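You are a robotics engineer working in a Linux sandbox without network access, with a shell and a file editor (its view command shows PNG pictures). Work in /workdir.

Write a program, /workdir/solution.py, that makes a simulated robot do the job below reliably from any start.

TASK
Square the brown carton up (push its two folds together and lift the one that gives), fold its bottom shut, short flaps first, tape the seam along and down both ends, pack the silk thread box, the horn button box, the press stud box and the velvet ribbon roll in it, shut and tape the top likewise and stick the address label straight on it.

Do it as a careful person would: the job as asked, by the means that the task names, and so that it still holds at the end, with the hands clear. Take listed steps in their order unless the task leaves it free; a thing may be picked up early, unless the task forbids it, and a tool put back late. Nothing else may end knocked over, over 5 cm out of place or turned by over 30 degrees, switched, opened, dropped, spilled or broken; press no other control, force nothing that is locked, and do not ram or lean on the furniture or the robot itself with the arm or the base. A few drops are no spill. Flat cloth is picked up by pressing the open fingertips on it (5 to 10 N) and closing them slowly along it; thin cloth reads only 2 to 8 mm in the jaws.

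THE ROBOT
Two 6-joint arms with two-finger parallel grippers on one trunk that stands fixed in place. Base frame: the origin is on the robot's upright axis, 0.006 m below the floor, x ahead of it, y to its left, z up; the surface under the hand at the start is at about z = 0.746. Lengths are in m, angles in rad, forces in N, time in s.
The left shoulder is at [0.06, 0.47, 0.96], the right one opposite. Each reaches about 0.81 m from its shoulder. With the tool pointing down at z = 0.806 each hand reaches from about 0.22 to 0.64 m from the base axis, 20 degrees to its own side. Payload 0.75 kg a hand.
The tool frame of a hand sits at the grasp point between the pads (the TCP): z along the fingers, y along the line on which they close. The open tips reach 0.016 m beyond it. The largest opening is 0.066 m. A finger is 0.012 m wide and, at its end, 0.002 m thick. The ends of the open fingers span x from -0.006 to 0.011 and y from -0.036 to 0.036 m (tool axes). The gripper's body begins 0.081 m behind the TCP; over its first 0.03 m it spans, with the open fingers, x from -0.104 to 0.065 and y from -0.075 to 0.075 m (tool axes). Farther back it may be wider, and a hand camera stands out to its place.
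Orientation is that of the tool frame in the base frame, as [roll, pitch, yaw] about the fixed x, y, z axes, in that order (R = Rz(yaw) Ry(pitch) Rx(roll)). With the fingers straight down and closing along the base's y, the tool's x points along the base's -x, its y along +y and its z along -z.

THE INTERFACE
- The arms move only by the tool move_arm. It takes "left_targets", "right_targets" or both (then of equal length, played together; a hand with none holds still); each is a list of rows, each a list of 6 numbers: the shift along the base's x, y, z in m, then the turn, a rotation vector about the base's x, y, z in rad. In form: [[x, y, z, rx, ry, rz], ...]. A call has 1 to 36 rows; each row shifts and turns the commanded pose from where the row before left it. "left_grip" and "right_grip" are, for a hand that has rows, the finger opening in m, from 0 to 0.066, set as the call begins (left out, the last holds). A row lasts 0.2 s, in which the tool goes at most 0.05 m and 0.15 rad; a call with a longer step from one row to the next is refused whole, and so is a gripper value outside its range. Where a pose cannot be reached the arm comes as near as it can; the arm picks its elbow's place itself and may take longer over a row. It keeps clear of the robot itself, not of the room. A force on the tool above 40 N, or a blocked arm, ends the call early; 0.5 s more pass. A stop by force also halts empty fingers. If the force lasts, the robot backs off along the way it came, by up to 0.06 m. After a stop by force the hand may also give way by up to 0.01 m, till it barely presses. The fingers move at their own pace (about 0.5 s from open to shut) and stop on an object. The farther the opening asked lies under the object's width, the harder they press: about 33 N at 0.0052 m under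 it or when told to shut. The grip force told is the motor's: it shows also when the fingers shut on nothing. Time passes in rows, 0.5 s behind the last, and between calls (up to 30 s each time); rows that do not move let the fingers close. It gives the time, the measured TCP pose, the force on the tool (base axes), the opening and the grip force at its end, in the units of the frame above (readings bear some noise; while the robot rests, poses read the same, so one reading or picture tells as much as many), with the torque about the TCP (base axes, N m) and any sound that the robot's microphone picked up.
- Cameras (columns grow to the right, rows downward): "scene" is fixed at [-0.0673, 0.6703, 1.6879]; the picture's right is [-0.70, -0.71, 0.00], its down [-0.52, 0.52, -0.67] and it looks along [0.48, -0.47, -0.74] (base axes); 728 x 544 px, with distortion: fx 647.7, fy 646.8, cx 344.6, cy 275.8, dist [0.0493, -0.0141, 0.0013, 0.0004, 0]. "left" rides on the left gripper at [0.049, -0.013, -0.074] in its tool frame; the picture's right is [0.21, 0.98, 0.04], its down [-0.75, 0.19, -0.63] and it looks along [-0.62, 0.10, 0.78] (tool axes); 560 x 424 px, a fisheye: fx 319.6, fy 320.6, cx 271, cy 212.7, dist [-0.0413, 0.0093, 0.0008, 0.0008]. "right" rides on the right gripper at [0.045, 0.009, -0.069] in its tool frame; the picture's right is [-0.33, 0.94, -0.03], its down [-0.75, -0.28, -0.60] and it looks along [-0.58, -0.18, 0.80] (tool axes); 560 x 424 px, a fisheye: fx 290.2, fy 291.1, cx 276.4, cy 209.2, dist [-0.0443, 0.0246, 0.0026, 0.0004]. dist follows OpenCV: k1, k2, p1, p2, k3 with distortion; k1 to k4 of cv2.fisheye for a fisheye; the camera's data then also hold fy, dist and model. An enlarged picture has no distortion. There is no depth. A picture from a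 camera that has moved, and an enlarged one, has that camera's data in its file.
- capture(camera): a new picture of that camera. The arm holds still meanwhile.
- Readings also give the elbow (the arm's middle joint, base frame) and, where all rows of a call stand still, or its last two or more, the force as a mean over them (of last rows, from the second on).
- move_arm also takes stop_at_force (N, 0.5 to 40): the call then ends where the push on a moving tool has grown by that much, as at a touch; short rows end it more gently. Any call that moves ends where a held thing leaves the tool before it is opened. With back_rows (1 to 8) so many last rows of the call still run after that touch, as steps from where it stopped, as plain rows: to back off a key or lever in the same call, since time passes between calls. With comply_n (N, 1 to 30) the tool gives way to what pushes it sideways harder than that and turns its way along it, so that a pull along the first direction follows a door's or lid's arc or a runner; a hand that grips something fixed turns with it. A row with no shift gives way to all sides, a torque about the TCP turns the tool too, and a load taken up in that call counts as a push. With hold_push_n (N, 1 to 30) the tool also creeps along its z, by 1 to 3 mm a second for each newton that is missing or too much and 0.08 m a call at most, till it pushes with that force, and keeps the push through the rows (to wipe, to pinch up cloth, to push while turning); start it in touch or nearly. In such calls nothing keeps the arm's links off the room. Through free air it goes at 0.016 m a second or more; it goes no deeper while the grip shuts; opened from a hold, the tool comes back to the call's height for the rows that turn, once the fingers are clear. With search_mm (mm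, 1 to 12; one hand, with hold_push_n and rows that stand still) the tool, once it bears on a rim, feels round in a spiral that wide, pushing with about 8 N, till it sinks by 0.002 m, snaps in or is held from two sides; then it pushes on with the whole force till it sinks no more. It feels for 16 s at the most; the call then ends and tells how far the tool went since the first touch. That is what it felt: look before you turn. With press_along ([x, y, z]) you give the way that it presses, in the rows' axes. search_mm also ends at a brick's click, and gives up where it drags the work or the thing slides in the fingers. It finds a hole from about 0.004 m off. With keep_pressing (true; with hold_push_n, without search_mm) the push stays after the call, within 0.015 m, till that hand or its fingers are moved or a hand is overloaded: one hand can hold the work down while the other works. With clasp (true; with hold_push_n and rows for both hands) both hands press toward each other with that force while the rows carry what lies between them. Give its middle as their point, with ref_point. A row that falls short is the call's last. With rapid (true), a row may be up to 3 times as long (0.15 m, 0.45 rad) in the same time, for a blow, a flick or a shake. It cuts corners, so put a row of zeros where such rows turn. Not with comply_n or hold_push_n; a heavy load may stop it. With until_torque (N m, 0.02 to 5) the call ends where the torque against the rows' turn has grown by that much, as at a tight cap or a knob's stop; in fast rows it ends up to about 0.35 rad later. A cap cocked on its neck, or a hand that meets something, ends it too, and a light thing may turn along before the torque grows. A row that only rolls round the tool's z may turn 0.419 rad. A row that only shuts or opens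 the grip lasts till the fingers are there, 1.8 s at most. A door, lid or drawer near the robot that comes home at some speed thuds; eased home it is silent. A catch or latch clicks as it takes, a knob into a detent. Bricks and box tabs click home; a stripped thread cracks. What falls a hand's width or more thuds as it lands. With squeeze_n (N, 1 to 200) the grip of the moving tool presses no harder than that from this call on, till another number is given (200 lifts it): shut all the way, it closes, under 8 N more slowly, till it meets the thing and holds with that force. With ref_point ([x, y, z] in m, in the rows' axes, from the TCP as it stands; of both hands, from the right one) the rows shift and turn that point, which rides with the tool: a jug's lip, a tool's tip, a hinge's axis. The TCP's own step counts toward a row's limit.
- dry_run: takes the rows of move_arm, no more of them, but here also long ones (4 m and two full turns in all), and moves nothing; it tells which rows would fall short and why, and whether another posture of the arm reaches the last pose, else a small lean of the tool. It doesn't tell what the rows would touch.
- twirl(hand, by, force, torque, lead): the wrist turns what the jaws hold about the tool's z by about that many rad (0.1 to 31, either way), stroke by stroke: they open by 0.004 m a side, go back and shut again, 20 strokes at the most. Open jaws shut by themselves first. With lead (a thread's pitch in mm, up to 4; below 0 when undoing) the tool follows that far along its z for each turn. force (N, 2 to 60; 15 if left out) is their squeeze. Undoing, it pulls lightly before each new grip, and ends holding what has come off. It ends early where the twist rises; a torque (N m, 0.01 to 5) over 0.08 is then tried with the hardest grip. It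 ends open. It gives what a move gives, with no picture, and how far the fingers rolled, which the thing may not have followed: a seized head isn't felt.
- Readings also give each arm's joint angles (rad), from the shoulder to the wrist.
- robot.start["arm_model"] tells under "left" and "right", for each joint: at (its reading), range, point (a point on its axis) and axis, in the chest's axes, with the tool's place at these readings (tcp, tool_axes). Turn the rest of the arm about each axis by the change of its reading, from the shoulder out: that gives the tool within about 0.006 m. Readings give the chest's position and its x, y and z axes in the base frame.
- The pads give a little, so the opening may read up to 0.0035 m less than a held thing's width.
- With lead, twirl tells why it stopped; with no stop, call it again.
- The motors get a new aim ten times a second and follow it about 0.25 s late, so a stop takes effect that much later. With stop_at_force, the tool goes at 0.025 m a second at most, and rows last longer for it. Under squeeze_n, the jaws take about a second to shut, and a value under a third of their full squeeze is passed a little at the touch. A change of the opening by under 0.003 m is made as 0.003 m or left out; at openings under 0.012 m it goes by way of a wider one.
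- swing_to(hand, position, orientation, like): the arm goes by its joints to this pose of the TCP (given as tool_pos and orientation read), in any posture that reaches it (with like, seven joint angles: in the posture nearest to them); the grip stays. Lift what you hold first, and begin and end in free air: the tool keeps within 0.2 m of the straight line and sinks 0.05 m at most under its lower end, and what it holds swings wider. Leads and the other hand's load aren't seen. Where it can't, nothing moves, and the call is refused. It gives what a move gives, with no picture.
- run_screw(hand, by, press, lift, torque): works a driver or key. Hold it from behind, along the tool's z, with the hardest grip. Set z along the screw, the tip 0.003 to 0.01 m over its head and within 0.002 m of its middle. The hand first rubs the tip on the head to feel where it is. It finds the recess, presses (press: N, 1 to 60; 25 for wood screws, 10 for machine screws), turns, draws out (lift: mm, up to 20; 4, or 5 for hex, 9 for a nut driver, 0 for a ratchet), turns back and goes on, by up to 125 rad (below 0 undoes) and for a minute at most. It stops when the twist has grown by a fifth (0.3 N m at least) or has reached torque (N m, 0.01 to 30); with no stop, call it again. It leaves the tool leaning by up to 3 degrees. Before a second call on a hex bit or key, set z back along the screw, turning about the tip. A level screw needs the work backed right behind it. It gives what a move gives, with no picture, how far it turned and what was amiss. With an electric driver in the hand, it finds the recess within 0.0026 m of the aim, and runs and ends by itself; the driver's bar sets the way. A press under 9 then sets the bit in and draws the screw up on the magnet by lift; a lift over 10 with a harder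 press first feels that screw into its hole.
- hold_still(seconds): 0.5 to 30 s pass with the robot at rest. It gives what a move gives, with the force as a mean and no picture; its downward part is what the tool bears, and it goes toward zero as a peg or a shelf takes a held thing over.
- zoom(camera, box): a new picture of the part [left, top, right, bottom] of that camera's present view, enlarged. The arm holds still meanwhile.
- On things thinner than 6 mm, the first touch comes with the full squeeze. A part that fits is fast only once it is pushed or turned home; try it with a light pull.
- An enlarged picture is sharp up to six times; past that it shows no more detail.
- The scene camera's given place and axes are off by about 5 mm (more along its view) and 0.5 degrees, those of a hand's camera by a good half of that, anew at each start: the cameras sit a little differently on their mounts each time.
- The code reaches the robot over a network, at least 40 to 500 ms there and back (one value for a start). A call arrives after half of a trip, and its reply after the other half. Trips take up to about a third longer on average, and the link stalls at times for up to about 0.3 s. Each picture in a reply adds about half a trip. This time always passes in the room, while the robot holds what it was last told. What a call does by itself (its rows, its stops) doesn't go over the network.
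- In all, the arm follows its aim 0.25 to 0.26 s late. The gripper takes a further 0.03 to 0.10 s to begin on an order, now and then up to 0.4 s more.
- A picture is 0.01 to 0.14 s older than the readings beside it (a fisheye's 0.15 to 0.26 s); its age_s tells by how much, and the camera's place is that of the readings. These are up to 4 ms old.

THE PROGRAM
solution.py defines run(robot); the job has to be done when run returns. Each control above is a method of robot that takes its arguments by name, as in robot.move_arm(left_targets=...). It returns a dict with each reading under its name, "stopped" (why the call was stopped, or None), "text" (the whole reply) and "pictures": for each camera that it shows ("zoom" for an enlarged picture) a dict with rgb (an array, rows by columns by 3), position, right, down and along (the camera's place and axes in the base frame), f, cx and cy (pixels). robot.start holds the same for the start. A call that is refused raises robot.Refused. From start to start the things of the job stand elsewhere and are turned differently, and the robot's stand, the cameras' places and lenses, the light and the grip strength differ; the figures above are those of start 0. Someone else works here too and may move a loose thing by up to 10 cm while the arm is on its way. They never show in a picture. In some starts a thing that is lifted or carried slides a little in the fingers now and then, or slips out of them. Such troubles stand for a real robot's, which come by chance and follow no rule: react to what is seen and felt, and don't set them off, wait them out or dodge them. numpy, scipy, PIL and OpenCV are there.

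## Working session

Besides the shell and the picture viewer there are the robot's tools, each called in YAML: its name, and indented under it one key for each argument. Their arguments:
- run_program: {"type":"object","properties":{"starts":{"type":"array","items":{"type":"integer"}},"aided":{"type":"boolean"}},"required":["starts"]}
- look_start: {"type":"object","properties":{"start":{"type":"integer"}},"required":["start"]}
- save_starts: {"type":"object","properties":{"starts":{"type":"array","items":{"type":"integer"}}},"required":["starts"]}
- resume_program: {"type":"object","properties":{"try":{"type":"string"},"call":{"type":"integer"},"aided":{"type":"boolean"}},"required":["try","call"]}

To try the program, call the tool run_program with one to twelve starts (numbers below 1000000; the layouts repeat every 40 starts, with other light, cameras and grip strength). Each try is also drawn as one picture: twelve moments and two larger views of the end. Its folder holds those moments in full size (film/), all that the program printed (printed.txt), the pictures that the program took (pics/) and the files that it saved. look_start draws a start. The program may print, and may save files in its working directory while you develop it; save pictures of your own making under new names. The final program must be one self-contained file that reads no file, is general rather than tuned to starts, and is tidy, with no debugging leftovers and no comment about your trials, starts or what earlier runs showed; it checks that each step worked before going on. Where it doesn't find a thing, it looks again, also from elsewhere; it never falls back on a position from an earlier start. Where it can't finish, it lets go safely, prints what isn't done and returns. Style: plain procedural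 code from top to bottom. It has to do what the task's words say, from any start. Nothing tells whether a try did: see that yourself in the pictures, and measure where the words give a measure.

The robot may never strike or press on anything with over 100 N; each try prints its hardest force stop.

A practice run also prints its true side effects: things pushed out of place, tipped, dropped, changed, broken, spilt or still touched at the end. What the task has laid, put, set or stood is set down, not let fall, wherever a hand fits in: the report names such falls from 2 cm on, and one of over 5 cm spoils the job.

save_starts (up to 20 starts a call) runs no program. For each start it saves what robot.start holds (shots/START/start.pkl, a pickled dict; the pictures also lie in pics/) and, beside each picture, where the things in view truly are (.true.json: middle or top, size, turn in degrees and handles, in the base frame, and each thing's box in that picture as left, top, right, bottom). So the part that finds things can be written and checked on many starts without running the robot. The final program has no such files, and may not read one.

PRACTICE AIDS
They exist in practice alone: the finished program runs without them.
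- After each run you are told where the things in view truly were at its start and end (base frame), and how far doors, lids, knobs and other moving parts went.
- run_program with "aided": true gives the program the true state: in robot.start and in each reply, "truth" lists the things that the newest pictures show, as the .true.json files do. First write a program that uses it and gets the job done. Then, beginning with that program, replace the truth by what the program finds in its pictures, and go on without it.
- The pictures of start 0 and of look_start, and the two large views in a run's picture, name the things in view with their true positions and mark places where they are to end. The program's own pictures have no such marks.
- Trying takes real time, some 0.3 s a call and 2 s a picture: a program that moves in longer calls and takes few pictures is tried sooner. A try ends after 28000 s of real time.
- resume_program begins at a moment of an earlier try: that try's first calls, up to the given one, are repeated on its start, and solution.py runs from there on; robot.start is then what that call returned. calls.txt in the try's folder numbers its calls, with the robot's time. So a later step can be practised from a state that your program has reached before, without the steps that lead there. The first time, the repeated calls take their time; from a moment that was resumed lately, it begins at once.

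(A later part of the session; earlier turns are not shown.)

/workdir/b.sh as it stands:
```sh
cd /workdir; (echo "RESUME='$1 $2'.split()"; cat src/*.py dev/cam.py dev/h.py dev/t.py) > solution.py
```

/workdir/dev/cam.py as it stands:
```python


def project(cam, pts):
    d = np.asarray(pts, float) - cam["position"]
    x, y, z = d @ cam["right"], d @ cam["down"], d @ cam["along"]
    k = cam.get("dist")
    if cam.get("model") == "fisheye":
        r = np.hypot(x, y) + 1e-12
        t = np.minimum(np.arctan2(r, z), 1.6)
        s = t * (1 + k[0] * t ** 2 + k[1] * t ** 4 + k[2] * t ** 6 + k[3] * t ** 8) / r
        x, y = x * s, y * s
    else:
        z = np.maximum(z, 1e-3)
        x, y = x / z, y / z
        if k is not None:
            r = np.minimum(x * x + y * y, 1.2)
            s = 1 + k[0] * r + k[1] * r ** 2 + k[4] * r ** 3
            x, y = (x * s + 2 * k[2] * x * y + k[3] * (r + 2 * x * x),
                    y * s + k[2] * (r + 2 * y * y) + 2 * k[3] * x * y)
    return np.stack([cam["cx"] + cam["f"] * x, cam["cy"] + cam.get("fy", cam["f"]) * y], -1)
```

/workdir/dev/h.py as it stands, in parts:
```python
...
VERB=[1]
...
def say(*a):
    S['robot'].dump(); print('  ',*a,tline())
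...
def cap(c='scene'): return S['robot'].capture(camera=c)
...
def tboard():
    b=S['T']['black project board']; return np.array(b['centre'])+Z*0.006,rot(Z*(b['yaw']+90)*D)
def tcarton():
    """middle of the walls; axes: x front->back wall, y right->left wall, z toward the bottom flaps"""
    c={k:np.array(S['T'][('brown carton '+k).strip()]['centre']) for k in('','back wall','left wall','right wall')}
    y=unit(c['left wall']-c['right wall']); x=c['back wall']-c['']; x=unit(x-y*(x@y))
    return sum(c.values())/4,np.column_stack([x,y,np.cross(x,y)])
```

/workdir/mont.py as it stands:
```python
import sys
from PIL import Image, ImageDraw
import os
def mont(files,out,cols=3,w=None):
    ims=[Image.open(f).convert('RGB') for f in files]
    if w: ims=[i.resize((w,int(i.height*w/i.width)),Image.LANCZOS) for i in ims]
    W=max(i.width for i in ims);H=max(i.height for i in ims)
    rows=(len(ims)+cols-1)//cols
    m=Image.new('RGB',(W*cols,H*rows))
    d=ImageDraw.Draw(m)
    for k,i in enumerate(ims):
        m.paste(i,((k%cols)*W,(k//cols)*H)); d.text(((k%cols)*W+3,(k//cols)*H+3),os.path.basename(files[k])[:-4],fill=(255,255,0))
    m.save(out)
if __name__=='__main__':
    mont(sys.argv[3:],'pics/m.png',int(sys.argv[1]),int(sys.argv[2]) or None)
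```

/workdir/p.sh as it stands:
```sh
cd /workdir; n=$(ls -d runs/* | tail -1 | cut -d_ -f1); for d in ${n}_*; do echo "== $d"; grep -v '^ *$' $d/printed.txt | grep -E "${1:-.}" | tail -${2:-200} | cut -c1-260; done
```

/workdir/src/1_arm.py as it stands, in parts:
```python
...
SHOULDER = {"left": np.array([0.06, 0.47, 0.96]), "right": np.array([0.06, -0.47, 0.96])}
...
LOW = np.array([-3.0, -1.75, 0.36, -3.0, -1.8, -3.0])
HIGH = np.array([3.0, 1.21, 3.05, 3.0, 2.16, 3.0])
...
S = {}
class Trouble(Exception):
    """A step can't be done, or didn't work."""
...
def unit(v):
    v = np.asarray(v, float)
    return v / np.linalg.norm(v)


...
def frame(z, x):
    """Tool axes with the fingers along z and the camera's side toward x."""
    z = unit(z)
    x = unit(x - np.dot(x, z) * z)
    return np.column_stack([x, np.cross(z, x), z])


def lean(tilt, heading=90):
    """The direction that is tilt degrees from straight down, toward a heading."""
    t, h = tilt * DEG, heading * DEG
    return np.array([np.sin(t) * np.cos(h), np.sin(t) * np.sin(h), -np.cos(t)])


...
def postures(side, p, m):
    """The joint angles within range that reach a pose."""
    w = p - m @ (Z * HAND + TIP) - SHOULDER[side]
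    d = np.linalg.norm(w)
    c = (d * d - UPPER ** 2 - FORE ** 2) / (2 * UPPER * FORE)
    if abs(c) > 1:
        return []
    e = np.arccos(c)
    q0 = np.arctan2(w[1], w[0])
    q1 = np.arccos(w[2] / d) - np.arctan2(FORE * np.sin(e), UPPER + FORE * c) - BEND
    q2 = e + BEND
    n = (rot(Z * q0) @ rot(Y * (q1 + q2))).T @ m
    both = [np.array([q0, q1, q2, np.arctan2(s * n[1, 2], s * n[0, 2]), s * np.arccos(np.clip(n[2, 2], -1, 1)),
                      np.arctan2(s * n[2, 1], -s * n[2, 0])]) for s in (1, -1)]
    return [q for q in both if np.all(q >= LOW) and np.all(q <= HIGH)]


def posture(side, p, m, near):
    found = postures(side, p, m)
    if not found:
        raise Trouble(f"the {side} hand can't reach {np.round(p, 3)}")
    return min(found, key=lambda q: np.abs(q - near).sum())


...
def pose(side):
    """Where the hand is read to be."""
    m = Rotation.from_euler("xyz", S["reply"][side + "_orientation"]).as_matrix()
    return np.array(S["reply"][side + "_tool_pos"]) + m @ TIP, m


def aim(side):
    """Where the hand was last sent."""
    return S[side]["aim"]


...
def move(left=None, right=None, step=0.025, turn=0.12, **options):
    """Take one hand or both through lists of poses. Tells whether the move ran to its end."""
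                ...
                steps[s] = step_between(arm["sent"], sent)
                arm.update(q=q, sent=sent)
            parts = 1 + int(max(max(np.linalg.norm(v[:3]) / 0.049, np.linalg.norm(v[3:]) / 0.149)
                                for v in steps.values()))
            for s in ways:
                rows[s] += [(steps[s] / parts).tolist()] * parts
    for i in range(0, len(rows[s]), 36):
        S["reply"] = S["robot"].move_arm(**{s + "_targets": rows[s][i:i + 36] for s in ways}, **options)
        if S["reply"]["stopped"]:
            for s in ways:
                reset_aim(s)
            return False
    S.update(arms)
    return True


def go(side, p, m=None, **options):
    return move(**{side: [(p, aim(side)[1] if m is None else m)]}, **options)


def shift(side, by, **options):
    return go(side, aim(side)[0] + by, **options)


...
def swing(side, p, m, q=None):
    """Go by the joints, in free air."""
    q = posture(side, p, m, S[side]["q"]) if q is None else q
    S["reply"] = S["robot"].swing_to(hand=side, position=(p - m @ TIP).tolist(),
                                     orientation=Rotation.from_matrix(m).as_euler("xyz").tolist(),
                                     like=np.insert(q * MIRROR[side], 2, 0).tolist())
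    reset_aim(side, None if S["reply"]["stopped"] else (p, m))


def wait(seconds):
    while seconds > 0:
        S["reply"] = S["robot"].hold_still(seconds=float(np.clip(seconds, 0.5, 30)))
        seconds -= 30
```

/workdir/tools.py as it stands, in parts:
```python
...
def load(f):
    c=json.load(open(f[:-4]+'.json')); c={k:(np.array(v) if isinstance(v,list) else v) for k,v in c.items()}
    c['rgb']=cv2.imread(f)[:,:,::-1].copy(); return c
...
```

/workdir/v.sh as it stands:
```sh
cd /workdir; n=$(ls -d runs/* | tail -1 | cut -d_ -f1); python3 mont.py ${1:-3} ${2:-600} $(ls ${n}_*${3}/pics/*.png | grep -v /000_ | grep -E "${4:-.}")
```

```bash
cd /workdir && sh p.sh; sh v.sh 4 450
```

```text
== runs/022_start7
116 L[ 486 -116 835] e[19 15 -5] 2d F[12 1 -4] g0.0 R[ 404 -325 835] e[ 1 -8 -5] 1d F[-5 -9 -5] g0.0   | c[439,-218,755] y-112 t0 RW=91 
117 L[ 487 -116 844] e[20 15 -4] 2d F[15 -1 -4] g0.0 R[ 404 -324 844] e[ 2 -8 -4] 1d F[ -2 -10 -5] g0.0   | c[440,-217,755] y-112 t0 RW=91 
118 L[ 487 -116 854] e[20 15 -2] 2d F[16 -2 -4] g0.0 R[ 403 -324 851] e[ 1 -7 -4] 1d F[ -5 -11 -6] g0.0   | c[440,-217,755] y-112 t0 RW=90 
122 L[ 466 -137 856] e[3 2 1] 1d F[-10 12 3] g0.0 R[ 407 -310 855] e[ 1 -2 -1] 0d F[-6 -2 1] g0.0   | c[454,-197,790] y-110 t20 RW=47 
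123 L[ 466 -139 867] e[3 1 3] 0d F[ 4 -3 -5] g0.0 R[ 407 -308 862] e[ 0 -1 -2] 0d F[ 0 -1 -6] g0.0   | c[453,-193,790] y-111 t20 RW=46 
124 L[ 466 -139 874] e[3 1 2] 0d F[ 1 0 -4] g0.0 R[ 406 -308 870] e[ 0 -1 -2] 0d F[ 0 -1 -6] g0.0   | c[453,-190,790] y-111 t20 RW=46 
125 L[ 466 -139 883] e[3 1 3] 0d F[ 1 1 -5] g0.0 R[ 406 -308 878] e[ 0 -1 -2] 0d F[ 0 -1 -6] g0.0   | c[454,-188,791] y-111 t20 RW=47 
END 129 183
```

View /workdir/pics/m.png

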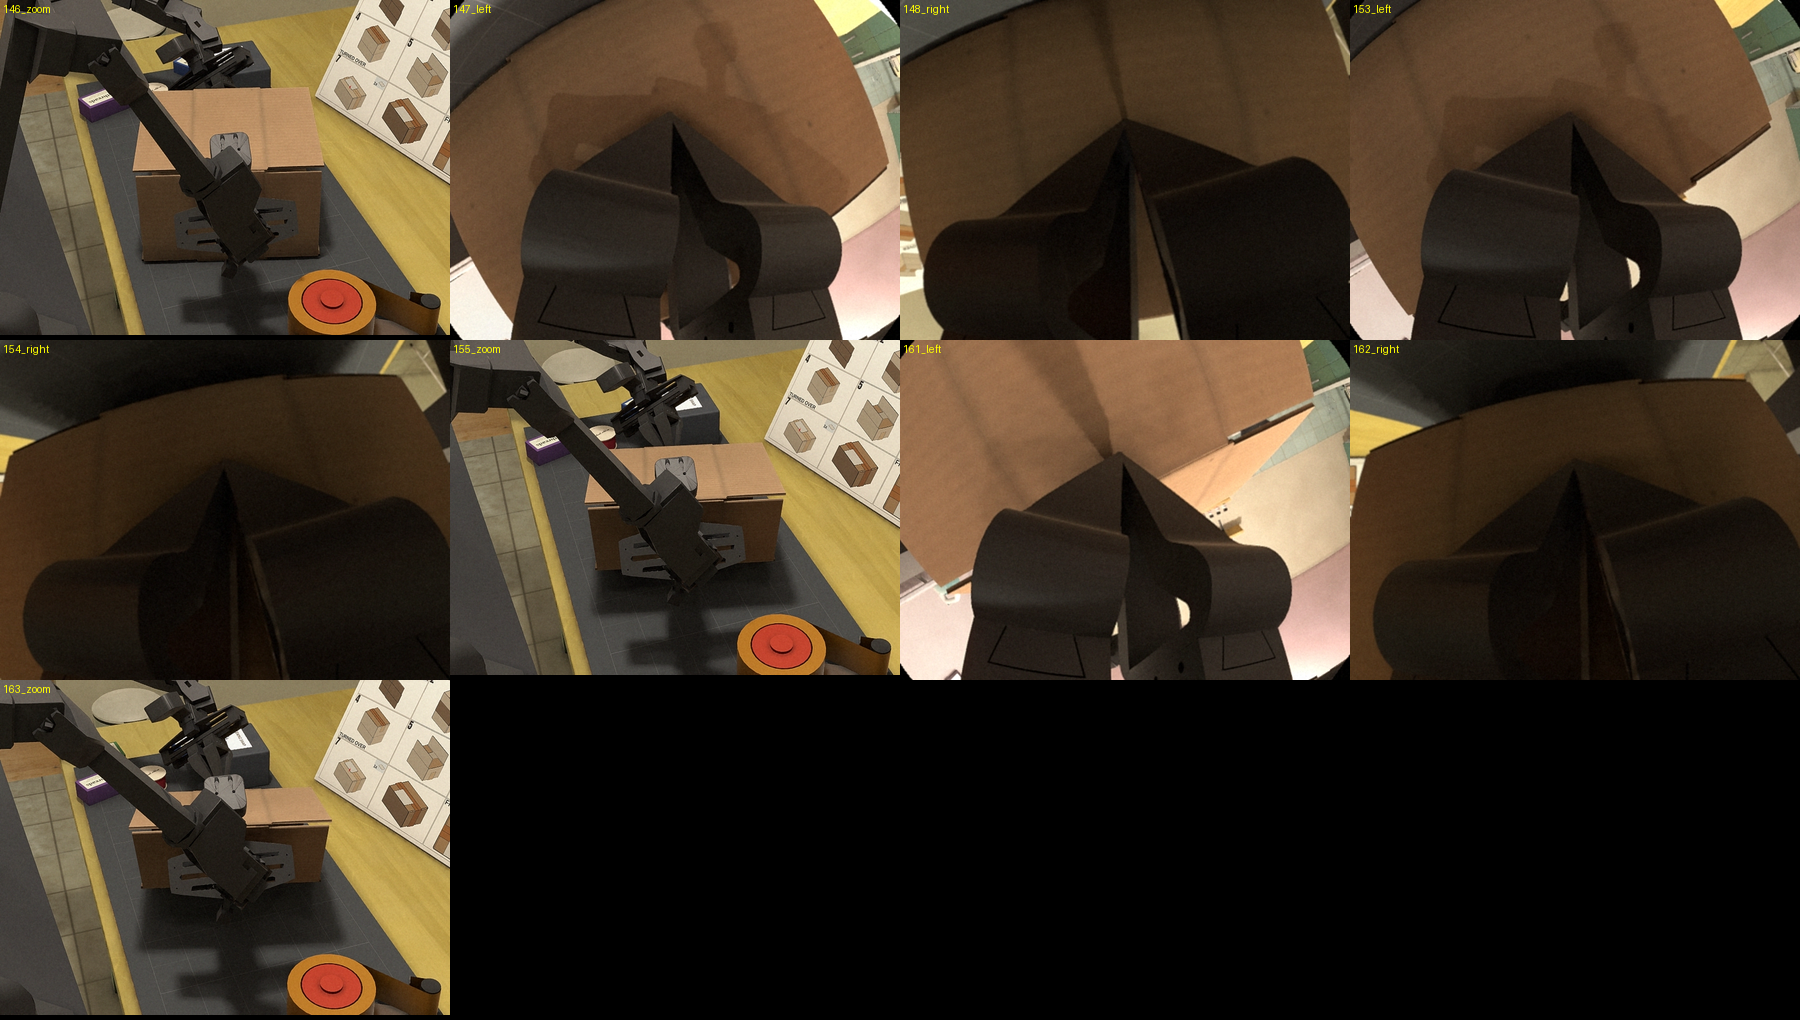

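```bash
cd /workdir && cat > dev/t.py <<'E'
def main(robot):
    c,K=tcarton(); y=K[:,1]; x=np.cross(y,Z)
    def both(d,i=0,**k): move([(aim('left')[0]+d-y*i,aim('left')[1])],[(aim('right')[0]+d+y*i,aim('right')[1])],**k)
    for i in range(3): both(-x*0.01,step=0.005)
    both(Z*0.04,step=0.04)
    print(S['reply']['text'][:900])
    for i in range(3): wait(0.5); say()
E
sh b.sh 021_start7 113; grep -h -A1 -E "^R" runs/009_start2/printed.txt | tail -12 | cut -c1-150;  grep -h -A1 -E "^R" runs/009_start10/printed.txt | tail -18 | cut -c1-150
```

```text
R 36.1 [ 0.394 -0.343  0.774] e [ -6. -29.  -5.] [-1.9  3.7  1. ] F [-4.9, -27.8, -1.7] g 0.0205 
   T carton[0.43, -0.082, 0.759] y-92.0 t0 BW=178.0 LW=2.0 RW=2.0 
R 37.0 [ 0.392 -0.343  0.774] e [ -7. -29.  -9.] [-2.   4.1  0.6] F [-3.0, -24.8, -3.7] g 0.0205 
   T carton[0.43, -0.082, 0.759] y-92.0 t0 BW=178.0 LW=2.0 RW=2.0 
R 37.9 [ 0.391 -0.344  0.774] e [ -9. -29. -12.] [-2.3  4.5  0.5] F [-1.4, -22.6, -6.6] g 0.0205 
   T carton[0.43, -0.082, 0.759] y-92.0 t0 BW=178.0 LW=2.0 RW=2.0 
R 38.8 [ 0.39  -0.343  0.778] e [-10. -28. -13.] [-2.3  4.6  0.4] F [-1.2, -23.0, -6.5] g 0.0205 
   T carton[0.429, -0.082, 0.76] y-92.0 t1 BW=178.0 LW=2.0 RW=2.0 
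R 39.7 [ 0.39  -0.343  0.782] e [ -9. -28. -13.] [-2.4  4.7  0.4] F [-2.4, -23.3, -5.6] g 0.0205 
   T carton[0.43, -0.082, 0.761] y-92.0 t1 BW=178.0 LW=2.0 RW=2.0 
R 40.6 [ 0.391 -0.343  0.786] e [ -9. -28. -13.] [-2.4  4.7  0.4] F [-1.8, -23.5, -5.2] g 0.0205 
   T carton[0.43, -0.082, 0.762] y-92.0 t2 BW=178.0 LW=2.0 RW=2.0 
L 29.1 [0.446 0.003 0.758] e [ 4. 10.  3.] [ 1.4 -0.2  1.2] F [-10.6, 17.7, 6.5] g 0.0202 
--
R 30.7 [ 0.432 -0.377  0.762] e [-10. -10. -11.] [-0.2  3.9 -0.5] F [-0.3, -5.6, -5.7] g 0.0198 
   T carton[0.468, -0.119, 0.746] y-92.0 t0 BW=178.0 LW=2.0 RW=2.0 
R 31.7 [ 0.433 -0.376  0.783] e [ -9. -10. -10.] [-0.2  3.7 -0.6] F [0.2, -5.8, -4.7] g 0.0198 
   T carton[0.469, -0.119, 0.752] y-92.0 t4 BW=178.0 LW=2.0 RW=2.0 
R 32.6 [ 0.434 -0.372  0.803] e [ -7.  -9. -10.] [-0.2  3.7 -0.6] F [0.3, -1.5, -4.9] g 0.0198 
   T carton[0.468, -0.119, 0.752] y-92.0 t4 BW=178.0 LW=2.0 RW=2.0 
R 33.6 [ 0.435 -0.363  0.823] e [ -6.  -4. -10.] [0.1 3.6 0.1] F [0.5, -0.5, -5.4] g 0.0198 
   T carton[0.467, -0.121, 0.745] y-91.0 t0 BW=178.0 LW=2.0 RW=2.0 
R 34.6 [ 0.436 -0.358  0.843] e [ -6.  -4. -10.] [0.1 3.6 0. ] F [0.5, -0.1, -5.0] g 0.0198 
   T carton[0.467, -0.122, 0.745] y-91.0 t0 BW=178.0 LW=2.0 RW=2.0 
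R 35.5 [ 0.436 -0.351  0.863] e [ -6.  -4. -10.] [0.1 3.6 0. ] F [0.0, -1.4, -3.9] g 0.0198 
   T carton[0.467, -0.122, 0.745] y-91.0 t0 BW=178.0 LW=2.0 RW=2.0 
R 36.5 [ 0.437 -0.344  0.883] e [ -5.  -4. -10.] [-0.1  3.6  0. ] F [0.9, -0.1, -4.5] g 0.0198 
   T carton[0.467, -0.122, 0.745] y-91.0 t0 BW=178.0 LW=2.0 RW=2.0 
R 37.4 [ 0.438 -0.334  0.902] e [ -4.  -4. -11.] [-0.1  3.6  0. ] F [-0.3, 0.4, -4.6] g 0.0198 
   T carton[0.467, -0.122, 0.745] y-91.0 t0 BW=178.0 LW=2.0 RW=2.0 
```

resume_program:
  try: "021_start7"
  call: 113
  aided: true

```text
start 7: the program ran to its end; ended at 172 s after 7 calls; force stops 0; side effects: swap carton right is still touched; swap carton left is still touched; picture: runs/023_start7/film.png
truly, at the start (base frame, m): brown carton middle [0.463, -0.104, 0.755], turned -96.0 degrees; silk thread box middle [0.341, 0.15, 0.769], turned -164.0 degrees; brown carton inside top [0.418, -0.099, 0.831], turned -96.0 degrees; horn button box middle [0.383, 0.252, 0.768], turned 92.0 degrees; press stud box middle [0.545, 0.231, 0.766], turned -151.0 degrees; velvet ribbon roll middle [0.431, 0.134, 0.768], turned 23.0 degrees; address label middle [0.559, 0.113, 0.828], turned -96.0 degrees; brown carton left bottom flap middle [0.381, -0.066, 0.761], turned to 0.0 degrees (shut 90.0, open 0.0); brown carton front bottom flap middle [0.374, -0.095, 0.755], turned to 0.0 degrees (shut 90.0, open 0.0); brown carton left wall middle [0.465, -0.074, 0.761], turned to 2.0 degrees (shut 90.0, open 0.0); brown carton back bottom flap middle [0.36, -0.244, 0.764], turned to 0.0 degrees (shut 90.0, open 0.0); black project board middle [0.45, -0.178, 0.747], turned -96.0 degrees; brown carton right bottom flap middle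 [0.361, -0.275, 0.757], turned to -0.0 degrees (shut 90.0, open 0.0); brown carton back wall middle [0.448, -0.253, 0.764], turned to 178.0 degrees (shut 90.0, open 0.0); brown carton right wall middle [0.445, -0.283, 0.757], turned to 2.0 degrees (shut 90.0, open 0.0); brown carton left top flap middle [0.55, -0.082, 0.761], turned to 0.0 degrees (shut 90.0, open 0.0)
truly, at the end (base frame, m): brown carton middle [0.44, -0.216, 0.755], turned -113.0 degrees; silk thread box middle [0.342, 0.15, 0.769], turned -164.0 degrees; horn button box middle [0.383, 0.252, 0.768], turned 92.0 degrees; press stud box middle [0.545, 0.231, 0.766], turned -151.0 degrees; velvet ribbon roll middle [0.431, 0.134, 0.768], turned 23.0 degrees; address label middle [0.558, 0.116, 0.828], turned -98.0 degrees; brown carton right wall middle [0.399, -0.315, 0.832], turned to 90.2 degrees (shut 90.0, open 0.0); brown carton left wall middle [0.481, -0.117, 0.832], turned to 90.2 degrees (shut 90.0, open 0.0); brown carton left bottom flap middle [0.403, -0.085, 0.832], turned to 0.0 degrees (shut 90.0, open 0.0); brown carton right bottom flap middle [0.321, -0.282, 0.832], turned to -0.0 degrees (shut 90.0, open 0.0); brown carton right top flap middle [0.478, -0.347, 0.831], turned to -0.0 degrees (shut 90.0, open 0.0); brown carton left top flap middle [0.56, -0.15, 0.832], turned to 0.0 degrees (shut 90.0, open 0.0); brown carton back wall middle [0.44, -0.216, 0.908], turned to 89.8 degrees (shut 90.0, open 0.0); brown carton back bottom flap middle [0.358, -0.181, 0.908], turned to 0.0 degrees (shut 90.0, open 0.0); black project board middle [0.451, -0.178, 0.747], turned -96.0 degrees; brown carton back top flap middle [0.522, -0.25, 0.908], turned to 0.0 degrees (shut 90.0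, open 0.0)
truly, parts that move: brown carton left bottom flap turns from 90 (shut) to 0 (open) degrees: 0 at the start, 0 to 0 on the way, 0 at the end; brown carton front bottom flap turns from 90 (shut) to 0 (open) degrees: 0 at the start, 0 to 0.4 on the way, 0.4 at the end; brown carton left wall turns from 90 (shut) to 0 (open) degrees: 2 at the start, 2 to 91.6 on the way, 90.2 at the end; brown carton back bottom flap turns from 90 (shut) to 0 (open) degrees: 0 at the start, 0 to 0 on the way, 0 at the end; brown carton right bottom flap turns from 90 (shut) to 0 (open) degrees: -0 at the start, -0 to -0 on the way, -0 at the end; brown carton back wall turns from 90 (shut) to 0 (open) degrees: 178 at the start, 88.4 to 178 on the way, 89.8 at the end; brown carton right wall turns from 90 (shut) to 0 (open) degrees: 2 at the start, 2 to 91.6 on the way, 90.2 at the end; brown carton left top flap turns from 90 (shut) to 0 (open) degrees: 0 at the start, 0 to 0 on the way, 0 at the end
```

```bash
cd /workdir && sh p.sh
```

```text
== runs/023_start7
114 L[ 477 -112 825] e[19 15 -7] 2d F[16 -4 -5] g0.0 R[ 394 -320 827] e[ 1 -7 -5] 1d F[ 3 -9 -5] g0.0   | c[440,-217,755] y-112 t0 RW=92 
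115 L[ 469 -107 825] e[20 16 -7] 2d F[16 -3 -6] g0.0 R[ 385 -315 827] e[ 1 -6 -4] 1d F[ 2 -10 -6] g0.0   | c[440,-216,755] y-112 t0 RW=92 
116 L[ 459 -104 825] e[20 16 -6] 2d F[14 -2 -5] g0.0 R[ 375 -312 827] e[ 1 -6 -5] 1d F[ 2 -10 -5] g0.0   | c[440,-216,755] y-112 t0 RW=91 
time: 167.8
left_tool_pos: [0.4586, -0.0916, 0.8784]
left_orientation: [2.298, 0.627, 0.448]
left_contact_force: [3.4, 7.5, -3.9]
left_wrist_torque: [0.0, -0.1, 0.26]
left_grip_width: 0.0
left_grasp_force: 18.9
left_joint angles: [0.771, 0.962, 0.0, 0.937, 1.084, 0.78, -2.269]
left_elbow: [0.261, 0.2751, 1.0831]
right_tool_pos: [0.3711, -0.323, 0.8787]
right_orientation: [3.14, 0.944, -1.914]
right_contact_force: [-3.7, -8.3, -4.9]
right_wrist_torque: [-0.2, 0.0, -0.17]
right_grip_width: 0.0
right_grasp_force: 20.0
right_joint angles: [-0.021, 0.127, 0.0, 2.454, 1.447, 0.887, -2.433]
right_elbow: [0.1571, -0.4722, 1.2499]
left joints allow a turn about the tool's z of: [0.698, -5.236]
right joints allow a turn about the tool's z of: [5.411, -0.524]
chest position: [-0.0, 0.0, 0.96]
chest axes: [[1.0, 0.0, 0.0], [0.0, 1.0, 0.0], [0.0, 0.0, 1.0]]
stops so far: 3, the hardest at 46 N
117 L[ 460 -104 869] e[20 15 -3] 2d F[ 3 8 -4] g0.0 R[ 375 -312 868] e[ 0 -6 -4] 1d F[-4 -8 -5] g0.0   | c[440,-216,755] y-113 t0 RW=90 
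END 120 172
```

```bash
cd /workdir && cat > dev/t.py <<'E'
def main(robot):
    c,K=tcarton(); y=K[:,1]; x=np.cross(y,Z); C=np.column_stack([x,y,Z])
    def both(d,i=0,**k): move([(aim('left')[0]+d-y*i,aim('left')[1])],[(aim('right')[0]+d+y*i,aim('right')[1])],**k)
    both(x*0,left_grip=0.015,right_grip=0.015)
    both(-x*0.02,step=0.005); both(x*0.02,step=0.005)
    say('level right')
    go('right',aim('right')[0],C@frame(lean(70,90),-X)); 
    both(-x*0.02,step=0.005); both(x*0.02,step=0.005)
    both(x*0,-0.03); both(Z*0.17)
    cap()
    for w,t in ((0,0),(0.03,0),(0,30)):
        c,K=tcarton(); m=C@frame(lean(t,90),-Y); say('top',w,t)
        go('right',c+Z*0.1,m,right_grip=w); go('right',c+Z*0.073,step=0.006)
        shift('right',-x*0.02,step=0.005); shift('right',x*0.02,step=0.005); shift('right',Z*0.03)
E
sh b.sh 021_start7 113
```

```text
(no output)
```

resume_program:
  try: "021_start7"
  call: 113
  aided: true

```text
start 7: the program ran to its end; ended at 206 s after 24 calls; force stops 0; side effects: none; picture: runs/024_start7/film.png
truly, at the start (base frame, m): brown carton middle [0.463, -0.104, 0.755], turned -96.0 degrees; silk thread box middle [0.341, 0.15, 0.769], turned -164.0 degrees; brown carton inside top [0.418, -0.099, 0.831], turned -96.0 degrees; horn button box middle [0.383, 0.252, 0.768], turned 92.0 degrees; press stud box middle [0.545, 0.231, 0.766], turned -151.0 degrees; velvet ribbon roll middle [0.431, 0.134, 0.768], turned 23.0 degrees; address label middle [0.559, 0.113, 0.828], turned -96.0 degrees; brown carton left bottom flap middle [0.381, -0.066, 0.761], turned to 0.0 degrees (shut 90.0, open 0.0); brown carton front bottom flap middle [0.374, -0.095, 0.755], turned to 0.0 degrees (shut 90.0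, open 0.0); brown carton left wall middle [0.465, -0.074, 0.761], turned to 2.0 degrees (shut 90.0, open 0.0); brown carton back bottom flap middle [0.36, -0.244, 0.764], turned to 0.0 degrees (shut 90.0, open 0.0); black project board middle [0.45, -0.178, 0.747], turned -96.0 degrees; brown carton right bottom flap middle [0.361, -0.275, 0.757], turned to -0.0 degrees (shut 90.0, open 0.0); brown carton back wall middle [0.448, -0.253, 0.764], turned to 178.0 degrees (shut 90.0, open 0.0); brown carton right wall middle [0.445, -0.283, 0.757], turned to 2.0 degrees (shut 90.0, open 0.0); brown carton left top flap middle [0.55, -0.082, 0.761], turned to 0.0 degrees (shut 90.0, open 0.0)
truly, at the end (base frame, m): brown carton middle [0.443, -0.172, 0.755], turned -110.0 degrees; silk thread box middle [0.342, 0.15, 0.769], turned -164.0 degrees; horn button box middle [0.383, 0.252, 0.768], turned 92.0 degrees; press stud box middle [0.545, 0.231, 0.766], turned -151.0 degrees; velvet ribbon roll middle [0.431, 0.134, 0.768], turned 23.0 degrees; address label middle [0.558, 0.116, 0.828], turned -98.0 degrees; brown carton back wall middle [0.421, -0.231, 0.895], turned to 114.8 degrees (shut 90.0, open 0.0); brown carton back top flap middle [0.505, -0.262, 0.895], turned to 0.0 degrees (shut 90.0, open 0.0); brown carton back bottom flap middle [0.338, -0.2, 0.895], turned to 0.0 degrees (shut 90.0, open 0.0); brown carton right wall middle [0.395, -0.301, 0.824], turned to 65.2 degrees (shut 90.0, open 0.0); brown carton right top flap middle [0.475, -0.331, 0.824], turned to -0.0 degrees (shut 90.0, open 0.0); brown carton left wall middle [0.47, -0.101, 0.826], turned to 65.2 degrees (shut 90.0, open 0.0); brown carton right bottom flap middle [0.315, -0.272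, 0.824], turned to -0.0 degrees (shut 90.0, open 0.0); brown carton left top flap middle [0.549, -0.131, 0.826], turned to 0.0 degrees (shut 90.0, open 0.0); brown carton left bottom flap middle [0.39, -0.072, 0.826], turned to 0.0 degrees (shut 90.0, open 0.0); black project board middle [0.451, -0.178, 0.747], turned -96.0 degrees
truly, parts that move: brown carton left bottom flap turns from 90 (shut) to 0 (open) degrees: 0 at the start, 0 to 0 on the way, 0 at the end; brown carton front bottom flap turns from 90 (shut) to 0 (open) degrees: 0 at the start, 0 to 0.4 on the way, 0.4 at the end; brown carton left wall turns from 90 (shut) to 0 (open) degrees: 2 at the start, 2 to 91.6 on the way, 65.2 at the end; brown carton back bottom flap turns from 90 (shut) to 0 (open) degrees: 0 at the start, 0 to 0 on the way, 0 at the end; brown carton right bottom flap turns from 90 (shut) to 0 (open) degrees: -0 at the start, -0 to -0 on the way, -0 at the end; brown carton back wall turns from 90 (shut) to 0 (open) degrees: 178 at the start, 88.5 to 178 on the way, 114.8 at the end; brown carton right wall turns from 90 (shut) to 0 (open) degrees: 2 at the start, 2 to 91.5 on the way, 65.2 at the end; brown carton left top flap turns from 90 (shut) to 0 (open) degrees: 0 at the start, 0 to 0 on the way, 0 at the end
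```

```bash
cd /workdir && sh p.sh
```

```text
== runs/024_start7
114 L[ 471 -128 830] e[ 4 3 -2] 1d F[-5 6 2] g15.0 R[ 404 -320 829] e[ 2 -3 -2] 1d F[-4 -2 2] g15.0   | c[452,-209,780] y-107 t14 RW=58 
115 L[ 451 -121 830] e[ 2 2 -2] 1d F[12 -9 -4] g15.0 R[ 384 -311 829] e[ 0 -2 -3] 1d F[ 5 -2 -5] g15.0   | c[453,-206,781] y-107 t14 RW=56 
116 L[ 470 -127 831] e[3 3 0] 1d F[-10 11 3] g15.0 R[ 403 -318 831] e[ 0 -1 -1] 0d F[-6 -1 2] g15.0   | c[452,-204,779] y-108 t13 RW=56 
   level right 
117 R[ 402 -318 831] e[ 0 -1 -1] 0d F[ 2 -1 2] g14.7   | c[454,-204,782] y-107 t15 RW=54 
118 L[ 452 -120 831] e[ 4 3 -1] 0d F[ 13 -10 -4] g15.0 R[ 384 -310 829] e[ 0 -1 -2] 0d F[ 5 -3 -7] g14.7   | c[447,-202,782] y-111 t15 RW=54 
119 L[ 470 -128 832] e[3 2 0] 1d F[-11 11 3] g15.0 R[ 402 -318 831] e[ 0 -2 -1] 0d F[-5 -1 4] g14.7   | c[453,-203,782] y-108 t15 RW=53 
120 L[ 478 -102 830] e[ 0 0 -1] 0d F[ 11 -11 -4] g15.0 R[ 391 -344 830] e[ 0 1 -1] 0d F[ 4 0 -6] g15.0   | c[453,-197,755] y-109 t0 RW=69 
121 L[ 479 -102 1001] e[1 1 0] 1d F[-12 10 -1] g15.0 R[ 392 -346 1000] e[ 0 -2 -1] 0d F[ 0 1 -4] g15.0   | c[453,-197,755] y-109 t0 RW=73 
   top 0 0 
123 R[ 445 -219 930] e[-1 -1 2] 0d F[-8 -6 -2] g0.0   
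124 R[ 446 -219 903] e[ 0 -1 2] 0d F[ 3 0 13] g0.0   
125 R[ 428 -212 903] e[ 1 -1 2] 0d F[9 5 0] g0.0   | c[453,-197,755] y-109 t0 RW=72 
126 R[ 447 -219 903] e[ 1 -1 2] 0d F[-8 -6 -1] g0.0   | c[454,-197,755] y-109 t0 RW=72 
127 R[ 448 -219 933] e[ 2 -1 2] 0d F[ 0 0 -4] g0.0   
   top 0.03 0 
128 R[ 447 -219 929] e[ 1 -1 1] 0d F[4 3 2] g30.0   
129 R[ 447 -220 903] e[ 0 -2 2] 0d F[1 2 8] g30.0   
130 R[ 429 -212 903] e[ 1 -1 2] 0d F[9 6 0] g30.0   | c[448,-193,755] y-109 t0 RW=72 
131 R[ 447 -218 903] e[1 1 1] 1d F[-8 -4 -1] g30.0   | c[451,-193,755] y-110 t0 RW=72 
132 R[ 448 -219 933] e[ 2 -1 2] 0d F[-1 1 -5] g30.0   
   top 0 30 
133 R[ 444 -216 928] e[0 0 0] 0d F[8 3 0] g0.0   
134 R[ 445 -215 909] e[2 0 8] 1d F[-1 -2 14] g0.0   | c[453,-192,755] y-110 t0 RW=72 
135 R[ 425 -209 903] e[ 0 -1 2] 0d F[8 2 0] g0.0   | c[440,-172,755] y-111 t0 RW=65 
136 R[ 443 -214 903] e[-1 2 2] 0d F[-7 -3 -1] g0.0   | c[443,-172,755] y-110 t0 RW=65 
137 R[ 443 -216 932] e[ 0 -1 1] 0d F[ 0 0 -5] g0.0   
END 137 205
```

```bash
cd /workdir && cat > dev/t.py <<'E'
def main(robot):
    VERB[0]=0
    o,B=tboard(); first=1
    for name,w,t,xx in (('end',0,0,-1),('end',0.02,0,-1),('cam edge',0,35,-1),('cam edge',0.02,35,-1),('cam edge',0.02,8,-1),('dummy edge',0.02,-8,-1),('dummy edge',0.02,-25,-1),('outer',0,30,0),('outer',0.03,30,0),('outer',0.03,8,0)):
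        cap(); c=np.array(S['T']['brown carton back wall']['centre']); r=unit((c-SHOULDER['right'])*[1,1,0]); u=np.cross(Z,r); az=np.degrees(np.arctan2(r[1],r[0]))
        m=frame(lean(t,az),r*xx if xx else u)
        if first: go('right',c+Z*0.1,m); first=0
        go('right',c+Z*0.03,m,right_grip=w); go('right',c-Z*0.012,step=0.008); o=[round(1000*(pose('right')[0]-c)[2])]
        for d in(0.02,-0.02):
            c0=np.array(S['T']['brown carton back wall']['centre']); shift('right',u*d,step=0.005)
            o+=[(round(1000*(pose('right')[0]-aim('right')[0])@u),round(1000*(S['T']['brown carton back wall']['centre']-c0)@u))]
        print(name,w,t,o); shift('right',Z*0.04)
E
sh b.sh
```

```text
(no output)
```

run_program:
  starts: [2,7]
  aided: true

```text
start 2: the program ran to its end; ended at 87 s after 61 calls; force stops 0; side effects: none; picture: runs/025_start2/film.png
truly, at the start (base frame, m): brown carton middle [0.424, -0.089, 0.758], turned -90.0 degrees; silk thread box middle [0.288, 0.1, 0.772], turned 90.0 degrees; brown carton inside top [0.38, -0.089, 0.835], turned -90.0 degrees; horn button box middle [0.346, 0.249, 0.771], turned 147.0 degrees; press stud box middle [0.48, 0.257, 0.769], turned -102.0 degrees; velvet ribbon roll middle [0.377, 0.079, 0.77], turned 155.0 degrees; address label middle [0.498, 0.136, 0.832], turned -90.0 degrees; brown carton left bottom flap middle [0.339, -0.059, 0.765], turned to 0.0 degrees (shut 90.0, open 0.0); brown carton front bottom flap middle [0.336, -0.089, 0.758], turned to 0.0 degrees (shut 90.0, open 0.0); brown carton left wall middle [0.424, -0.059, 0.765], turned to 2.0 degrees (shut 90.0, open 0.0); brown carton back bottom flap middle [0.336, -0.239, 0.768], turned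 to 0.0 degrees (shut 90.0, open 0.0); black project board middle [0.42, -0.164, 0.751], turned -90.0 degrees; brown carton back wall middle [0.425, -0.239, 0.768], turned to 178.0 degrees (shut 90.0, open 0.0); brown carton right bottom flap middle [0.34, -0.269, 0.761], turned to -0.0 degrees (shut 90.0, open 0.0); brown carton left top flap middle [0.509, -0.058, 0.765], turned to 0.0 degrees (shut 90.0, open 0.0); brown carton front top flap middle [0.513, -0.088, 0.758], turned to 0.0 degrees (shut 90.0, open 0.0)
truly, at the end (base frame, m): brown carton middle [0.416, -0.077, 0.758], turned -90.0 degrees; silk thread box middle [0.288, 0.1, 0.772], turned 90.0 degrees; brown carton inside top [0.372, -0.077, 0.835], turned -90.0 degrees; horn button box middle [0.346, 0.249, 0.771], turned 147.0 degrees; press stud box middle [0.48, 0.257, 0.769], turned -102.0 degrees; velvet ribbon roll middle [0.377, 0.079, 0.77], turned 155.0 degrees; address label middle [0.498, 0.136, 0.832], turned -90.0 degrees; brown carton back wall middle [0.417, -0.227, 0.768], turned to 178.0 degrees (shut 90.0, open 0.0); brown carton right wall middle [0.417, -0.257, 0.761], turned to 2.0 degrees (shut 90.0, open 0.0); brown carton back bottom flap middle [0.328, -0.227, 0.768], turned to 0.0 degrees (shut 90.0, open 0.0); black project board middle [0.42, -0.164, 0.751], turned -90.0 degrees; brown carton back top flap middle [0.506, -0.226, 0.768], turned to 0.0 degrees (shut 90.0, open 0.0); brown carton right bottom flap middle [0.332, -0.257, 0.761], turned to 0.0 degrees (shut 90.0, open 0.0); brown carton right top flap middle [0.502, -0.256, 0.761], turned to 0.0 degrees (shut 90.0, open 0.0); brown carton front bottom flap middle [0.328, -0.077, 0.758], turned to -0.0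 degrees (shut 90.0, open 0.0); brown carton front top flap middle [0.505, -0.076, 0.758], turned to -0.0 degrees (shut 90.0, open 0.0)
truly, parts that move: brown carton left bottom flap turns from 90 (shut) to 0 (open) degrees: 0 at the start, 0 to 0 on the way, 0 at the end; brown carton front bottom flap turns from 90 (shut) to 0 (open) degrees: 0 at the start, 0 to 0 on the way, -0 at the end; brown carton left wall turns from 90 (shut) to 0 (open) degrees: 2 at the start, 2 to 2 on the way, 2 at the end; brown carton back bottom flap turns from 90 (shut) to 0 (open) degrees: 0 at the start, 0 to 0 on the way, 0 at the end; brown carton back wall turns from 90 (shut) to 0 (open) degrees: 178 at the start, 178 to 178 on the way, 178 at the end; brown carton right bottom flap turns from 90 (shut) to 0 (open) degrees: -0 at the start, -0 to -0 on the way, 0 at the end; brown carton left top flap turns from 90 (shut) to 0 (open) degrees: 0 at the start, 0 to 0 on the way, 0 at the end; brown carton front top flap turns from 90 (shut) to 0 (open) degrees: 0 at the start, 0 to 0 on the way, -0 at the end

start 7: the program ran to its end; ended at 99 s after 61 calls; force stops 0; side effects: none; picture: runs/025_start7/film.png
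truly, at the start (base frame, m): brown carton middle [0.463, -0.104, 0.755], turned -96.0 degrees; silk thread box middle [0.341, 0.15, 0.769], turned -164.0 degrees; brown carton inside top [0.418, -0.099, 0.831], turned -96.0 degrees; horn button box middle [0.383, 0.252, 0.768], turned 92.0 degrees; press stud box middle [0.545, 0.231, 0.766], turned -151.0 degrees; velvet ribbon roll middle [0.431, 0.134, 0.768], turned 23.0 degrees; address label middle [0.559, 0.113, 0.828], turned -96.0 degrees; brown carton left bottom flap middle [0.381, -0.066, 0.761], turned to 0.0 degrees (shut 90.0, open 0.0); brown carton front bottom flap middle [0.374, -0.095, 0.755], turned to 0.0 degrees (shut 90.0, open 0.0); brown carton left wall middle [0.465, -0.074, 0.761], turned to 2.0 degrees (shut 90.0, open 0.0); brown carton back bottom flap middle [0.36, -0.244, 0.764], turned to 0.0 degrees (shut 90.0, open 0.0); black project board middle [0.45, -0.178, 0.747], turned -96.0 degrees; brown carton right bottom flap middle [0.361, -0.275, 0.757], turned to -0.0 degrees (shut 90.0, open 0.0); brown carton back wall middle [0.448, -0.253, 0.764], turned to 178.0 degrees (shut 90.0, open 0.0); brown carton right wall middle [0.445, -0.283, 0.757], turned to 2.0 degrees (shut 90.0, open 0.0); brown carton left top flap middle [0.55, -0.082, 0.761], turned to 0.0 degrees (shut 90.0, open 0.0)
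truly, at the end (base frame, m): brown carton middle [0.458, -0.09, 0.755], turned -95.0 degrees; silk thread box middle [0.341, 0.15, 0.769], turned -164.0 degrees; brown carton inside top [0.414, -0.086, 0.831], turned -95.0 degrees; horn button box middle [0.383, 0.252, 0.768], turned 92.0 degrees; press stud box middle [0.545, 0.231, 0.766], turned -151.0 degrees; velvet ribbon roll middle [0.431, 0.134, 0.768], turned 23.0 degrees; address label middle [0.559, 0.113, 0.828], turned -96.0 degrees; brown carton back wall middle [0.445, -0.239, 0.764], turned to 178.0 degrees (shut 90.0, open 0.0); brown carton right wall middle [0.442, -0.269, 0.757], turned to 2.0 degrees (shut 90.0, open 0.0); black project board middle [0.45, -0.178, 0.747], turned -96.0 degrees; brown carton back bottom flap middle [0.356, -0.231, 0.764], turned to 0.0 degrees (shut 90.0, open 0.0); brown carton back top flap middle [0.533, -0.247, 0.764], turned to 0.0 degrees (shut 90.0, open 0.0); brown carton right bottom flap middle [0.358, -0.262, 0.757], turned to 0.0 degrees (shut 90.0, open 0.0); brown carton right top flap middle [0.527, -0.277, 0.757], turned to 0.0 degrees (shut 90.0, open 0.0); brown carton front bottom flap middle [0.37, -0.082, 0.755], turned to -0.0 degrees (shut 90.0, open 0.0); brown carton front top flap middle [0.547, -0.098, 0.755], turned to -0.0 degrees (shut 90.0, open 0.0)
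truly, parts that move: brown carton left bottom flap turns from 90 (shut) to 0 (open) degrees: 0 at the start, 0 to 0 on the way, 0 at the end; brown carton front bottom flap turns from 90 (shut) to 0 (open) degrees: 0 at the start, 0 to 0 on the way, -0 at the end; brown carton left wall turns from 90 (shut) to 0 (open) degrees: 2 at the start, 2 to 2 on the way, 2 at the end; brown carton back bottom flap turns from 90 (shut) to 0 (open) degrees: 0 at the start, 0 to 0 on the way, 0 at the end; brown carton right bottom flap turns from 90 (shut) to 0 (open) degrees: -0 at the start, -0 to -0 on the way, 0 at the end; brown carton back wall turns from 90 (shut) to 0 (open) degrees: 178 at the start, 178 to 178 on the way, 178 at the end; brown carton right wall turns from 90 (shut) to 0 (open) degrees: 2 at the start, 2 to 2 on the way, 2 at the end; brown carton left top flap turns from 90 (shut) to 0 (open) degrees: 0 at the start, 0 to 0 on the way, 0 at the end
```

```bash
cd /workdir && sh p.sh
```

```text
== runs/025_start2
end 0 0 [0, (-3, 17), (1, -5)]
end 0.02 0 [0, (-3, 14), (4, -10)]
cam edge 0 35 [32, (0, 0), (-2, 0)]
cam edge 0.02 35 [31, (-1, 0), (-3, 0)]
cam edge 0.02 8 [31, (-2, 0), (-3, 0)]
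dummy edge 0.02 -8 [32, (-2, 0), (-3, 0)]
dummy edge 0.02 -25 [31, (-2, 0), (-3, 0)]
outer 0 30 [32, (-2, 0), (-3, 0)]
outer 0.03 30 [32, (-3, 0), (-3, 0)]
outer 0.03 8 [32, (-3, 0), (-3, 0)]
END 61 87
== runs/025_start7
end 0 0 [0, (-3, 17), (6, -9)]
end 0.02 0 [0, (-7, 11), (1, -3)]
cam edge 0 35 [30, (0, 0), (0, 0)]
cam edge 0.02 35 [27, (0, 0), (-1, 0)]
cam edge 0.02 8 [26, (0, 0), (0, 0)]
dummy edge 0.02 -8 [27, (0, 0), (0, 0)]
dummy edge 0.02 -25 [27, (1, 0), (-1, 0)]
outer 0 30 [26, (-1, 0), (1, 0)]
outer 0.03 30 [27, (0, 0), (1, 0)]
outer 0.03 8 [27, (-1, 0), (0, 0)]
END 61 99
```

```bash
cd /workdir && python3 - <<'E'
import pickle,numpy as np
f=open('runs/025_start7/state.pkl','rb')
for k in range(18):
    i,d=pickle.load(f); r=d['reply']
    if i>11: print(i,r['right_joint angles'],d['right']['q'].round(2),r['stopped'],[l for l in r['text'].split('\n') if not l.startswith(('left','right_','chest','time'))])
E
```

```text
12 [0.513, 0.597, 0.0, 1.677, 0.033, 0.846, -0.031] [ 0.52  0.63  1.67 -0.    0.84  0.  ] None ["right joints allow a turn about the tool's z of: [2.967, -2.967]"]
13 [0.511, 0.522, 0.0, 1.66, 0.03, 0.944, -0.033] [ 0.52  0.55  1.66 -0.    0.94  0.  ] None ["right joints allow a turn about the tool's z of: [2.967, -2.967]"]
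14 [0.511, 0.522, 0.0, 1.66, 0.03, 0.944, -0.033] [ 0.52  0.55  1.66 -0.    0.94  0.  ] None ["right joints allow a turn about the tool's z of: [2.967, -2.967]"]
15 [0.532, 0.33, 0.0, 2.175, 0.398, 0.059, -0.41] [ 0.54  0.35  2.2  -0.   -0.02  0.  ] None ["right joints allow a turn about the tool's z of: [4.014, -2.793]"]
16 [0.536, 0.354, 0.0, 2.178, 0.583, 0.033, -0.588] [ 0.54  0.48  2.19 -0.   -0.15  0.  ] None ["right hand out of reach, approached as far as the arm can: row 2 (row 2: the arm can't take that pose from this posture; short by 0.005 m and 0.0 rad)", "right joints allow a turn about the tool's z of: [4.712, -2.793]"]
17 [0.583, 0.358, 0.0, 2.182, 0.545, 0.01, -0.511] [ 0.6   0.48  2.19  0.24 -0.15 -0.19] None ["right joints allow a turn about the tool's z of: [2.793, -4.363]"]
```

```bash
cd /workdir && python3 - <<'E'
s=open('src/1_arm.py').read()
s=s.replace('''    return [q for q in both if np.all(q >= LOW) and np.all(q <= HIGH)]


def posture(side, p, m, near):
    found = postures(side, p, m)
    if not found:
        raise Trouble(f"the {side} hand can't reach {np.round(p, 3)}")
    return min(found, key=lambda q: np.abs(q - near).sum())
''','''    return [q for q in both if np.all(q >= LOW) and np.all(q <= HIGH) and abs(q[4]) > 0.12]


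def posture(side, p, m, near):
    """The joint angles for a pose that lie next to these."""
    for q in postures(side, p, m):
        if np.abs(q - near).max() < 1.2 and q[4] * near[4] > 0:
            return q
    raise Trouble(f"the {side} hand can't reach {np.round(p, 3)}")
''')
s=s.replace('''        if S["reply"]["stopped"]:
            for s in ways:''','''        if S["reply"]["stopped"] or "out of reach" in S["reply"]["text"]:
            for s in ways:''')
s=s.replace('''    q = posture(side, p, m, S[side]["q"]) if q is None else q
''','''    q = postures(side, p, m)[0] if q is None else q
''')
open('src/1_arm.py','w').write(s)
s=open('dev/t.py').read()
s=s.replace("(('end',0,0,-1),('end',0.02,0,-1),","(").replace("m=frame(lean(t,az),r*xx if xx else u)","m=frame(lean(t,az+90),u*xx if xx else -r)").replace("if first: go('right',c+Z*0.1,m); first=0","go('right',c+Z*0.06,m)")
open('dev/t.py','w').write(s)
E
sh b.sh
```

```text
(no output)
```

run_program:
  starts: [2]
  aided: true

```text
start 2: the program ran to its end; ended at 78 s after 56 calls; force stops 0; side effects: none; picture: runs/026_start2/film.png
truly, at the start (base frame, m): brown carton middle [0.424, -0.089, 0.758], turned -90.0 degrees; silk thread box middle [0.288, 0.1, 0.772], turned 90.0 degrees; brown carton inside top [0.38, -0.089, 0.835], turned -90.0 degrees; horn button box middle [0.346, 0.249, 0.771], turned 147.0 degrees; press stud box middle [0.48, 0.257, 0.769], turned -102.0 degrees; velvet ribbon roll middle [0.377, 0.079, 0.77], turned 155.0 degrees; address label middle [0.498, 0.136, 0.832], turned -90.0 degrees; brown carton left bottom flap middle [0.339, -0.059, 0.765], turned to 0.0 degrees (shut 90.0, open 0.0); brown carton front bottom flap middle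 [0.336, -0.089, 0.758], turned to 0.0 degrees (shut 90.0, open 0.0); brown carton left wall middle [0.424, -0.059, 0.765], turned to 2.0 degrees (shut 90.0, open 0.0); brown carton back bottom flap middle [0.336, -0.239, 0.768], turned to 0.0 degrees (shut 90.0, open 0.0); black project board middle [0.42, -0.164, 0.751], turned -90.0 degrees; brown carton back wall middle [0.425, -0.239, 0.768], turned to 178.0 degrees (shut 90.0, open 0.0); brown carton right bottom flap middle [0.34, -0.269, 0.761], turned to -0.0 degrees (shut 90.0, open 0.0); brown carton left top flap middle [0.509, -0.058, 0.765], turned to 0.0 degrees (shut 90.0, open 0.0); brown carton front top flap middle [0.513, -0.088, 0.758], turned to 0.0 degrees (shut 90.0, open 0.0)
truly, at the end (base frame, m): brown carton middle [0.415, -0.039, 0.758], turned -87.0 degrees; silk thread box middle [0.287, 0.106, 0.772], turned 92.0 degrees; brown carton inside top [0.371, -0.042, 0.835], turned -87.0 degrees; horn button box middle [0.346, 0.249, 0.771], turned 147.0 degrees; press stud box middle [0.48, 0.257, 0.769], turned -102.0 degrees; velvet ribbon roll middle [0.376, 0.094, 0.77], turned 148.0 degrees; address label middle [0.498, 0.137, 0.832], turned -90.0 degrees; brown carton back wall middle [0.424, -0.189, 0.768], turned to 178.0 degrees (shut 90.0, open 0.0); brown carton right wall middle [0.425, -0.219, 0.761], turned to 2.0 degrees (shut 90.0, open 0.0); black project board middle [0.42, -0.164, 0.751], turned -90.0 degrees; brown carton back top flap middle [0.512, -0.184, 0.768], turned to 0.0 degrees (shut 90.0, open 0.0); brown carton right top flap middle [0.51, -0.214, 0.761], turned to 0.0 degrees (shut 90.0, open 0.0); brown carton back bottom flap middle [0.335, -0.194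, 0.768], turned to 0.0 degrees (shut 90.0, open 0.0); brown carton right bottom flap middle [0.341, -0.224, 0.761], turned to 0.0 degrees (shut 90.0, open 0.0); brown carton front top flap middle [0.504, -0.034, 0.758], turned to -0.0 degrees (shut 90.0, open 0.0); brown carton front bottom flap middle [0.326, -0.044, 0.758], turned to -0.0 degrees (shut 90.0, open 0.0)
truly, parts that move: brown carton left bottom flap turns from 90 (shut) to 0 (open) degrees: 0 at the start, 0 to 0 on the way, 0 at the end; brown carton front bottom flap turns from 90 (shut) to 0 (open) degrees: 0 at the start, 0 to 0 on the way, -0 at the end; brown carton left wall turns from 90 (shut) to 0 (open) degrees: 2 at the start, 2 to 2 on the way, 2 at the end; brown carton back bottom flap turns from 90 (shut) to 0 (open) degrees: 0 at the start, 0 to 0 on the way, 0 at the end; brown carton back wall turns from 90 (shut) to 0 (open) degrees: 178 at the start, 178 to 178 on the way, 178 at the end; brown carton right bottom flap turns from 90 (shut) to 0 (open) degrees: -0 at the start, -0 to -0 on the way, 0 at the end; brown carton left top flap turns from 90 (shut) to 0 (open) degrees: 0 at the start, 0 to 0 on the way, 0 at the end; brown carton front top flap turns from 90 (shut) to 0 (open) degrees: 0 at the start, 0 to 0 on the way, -0 at the end
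```

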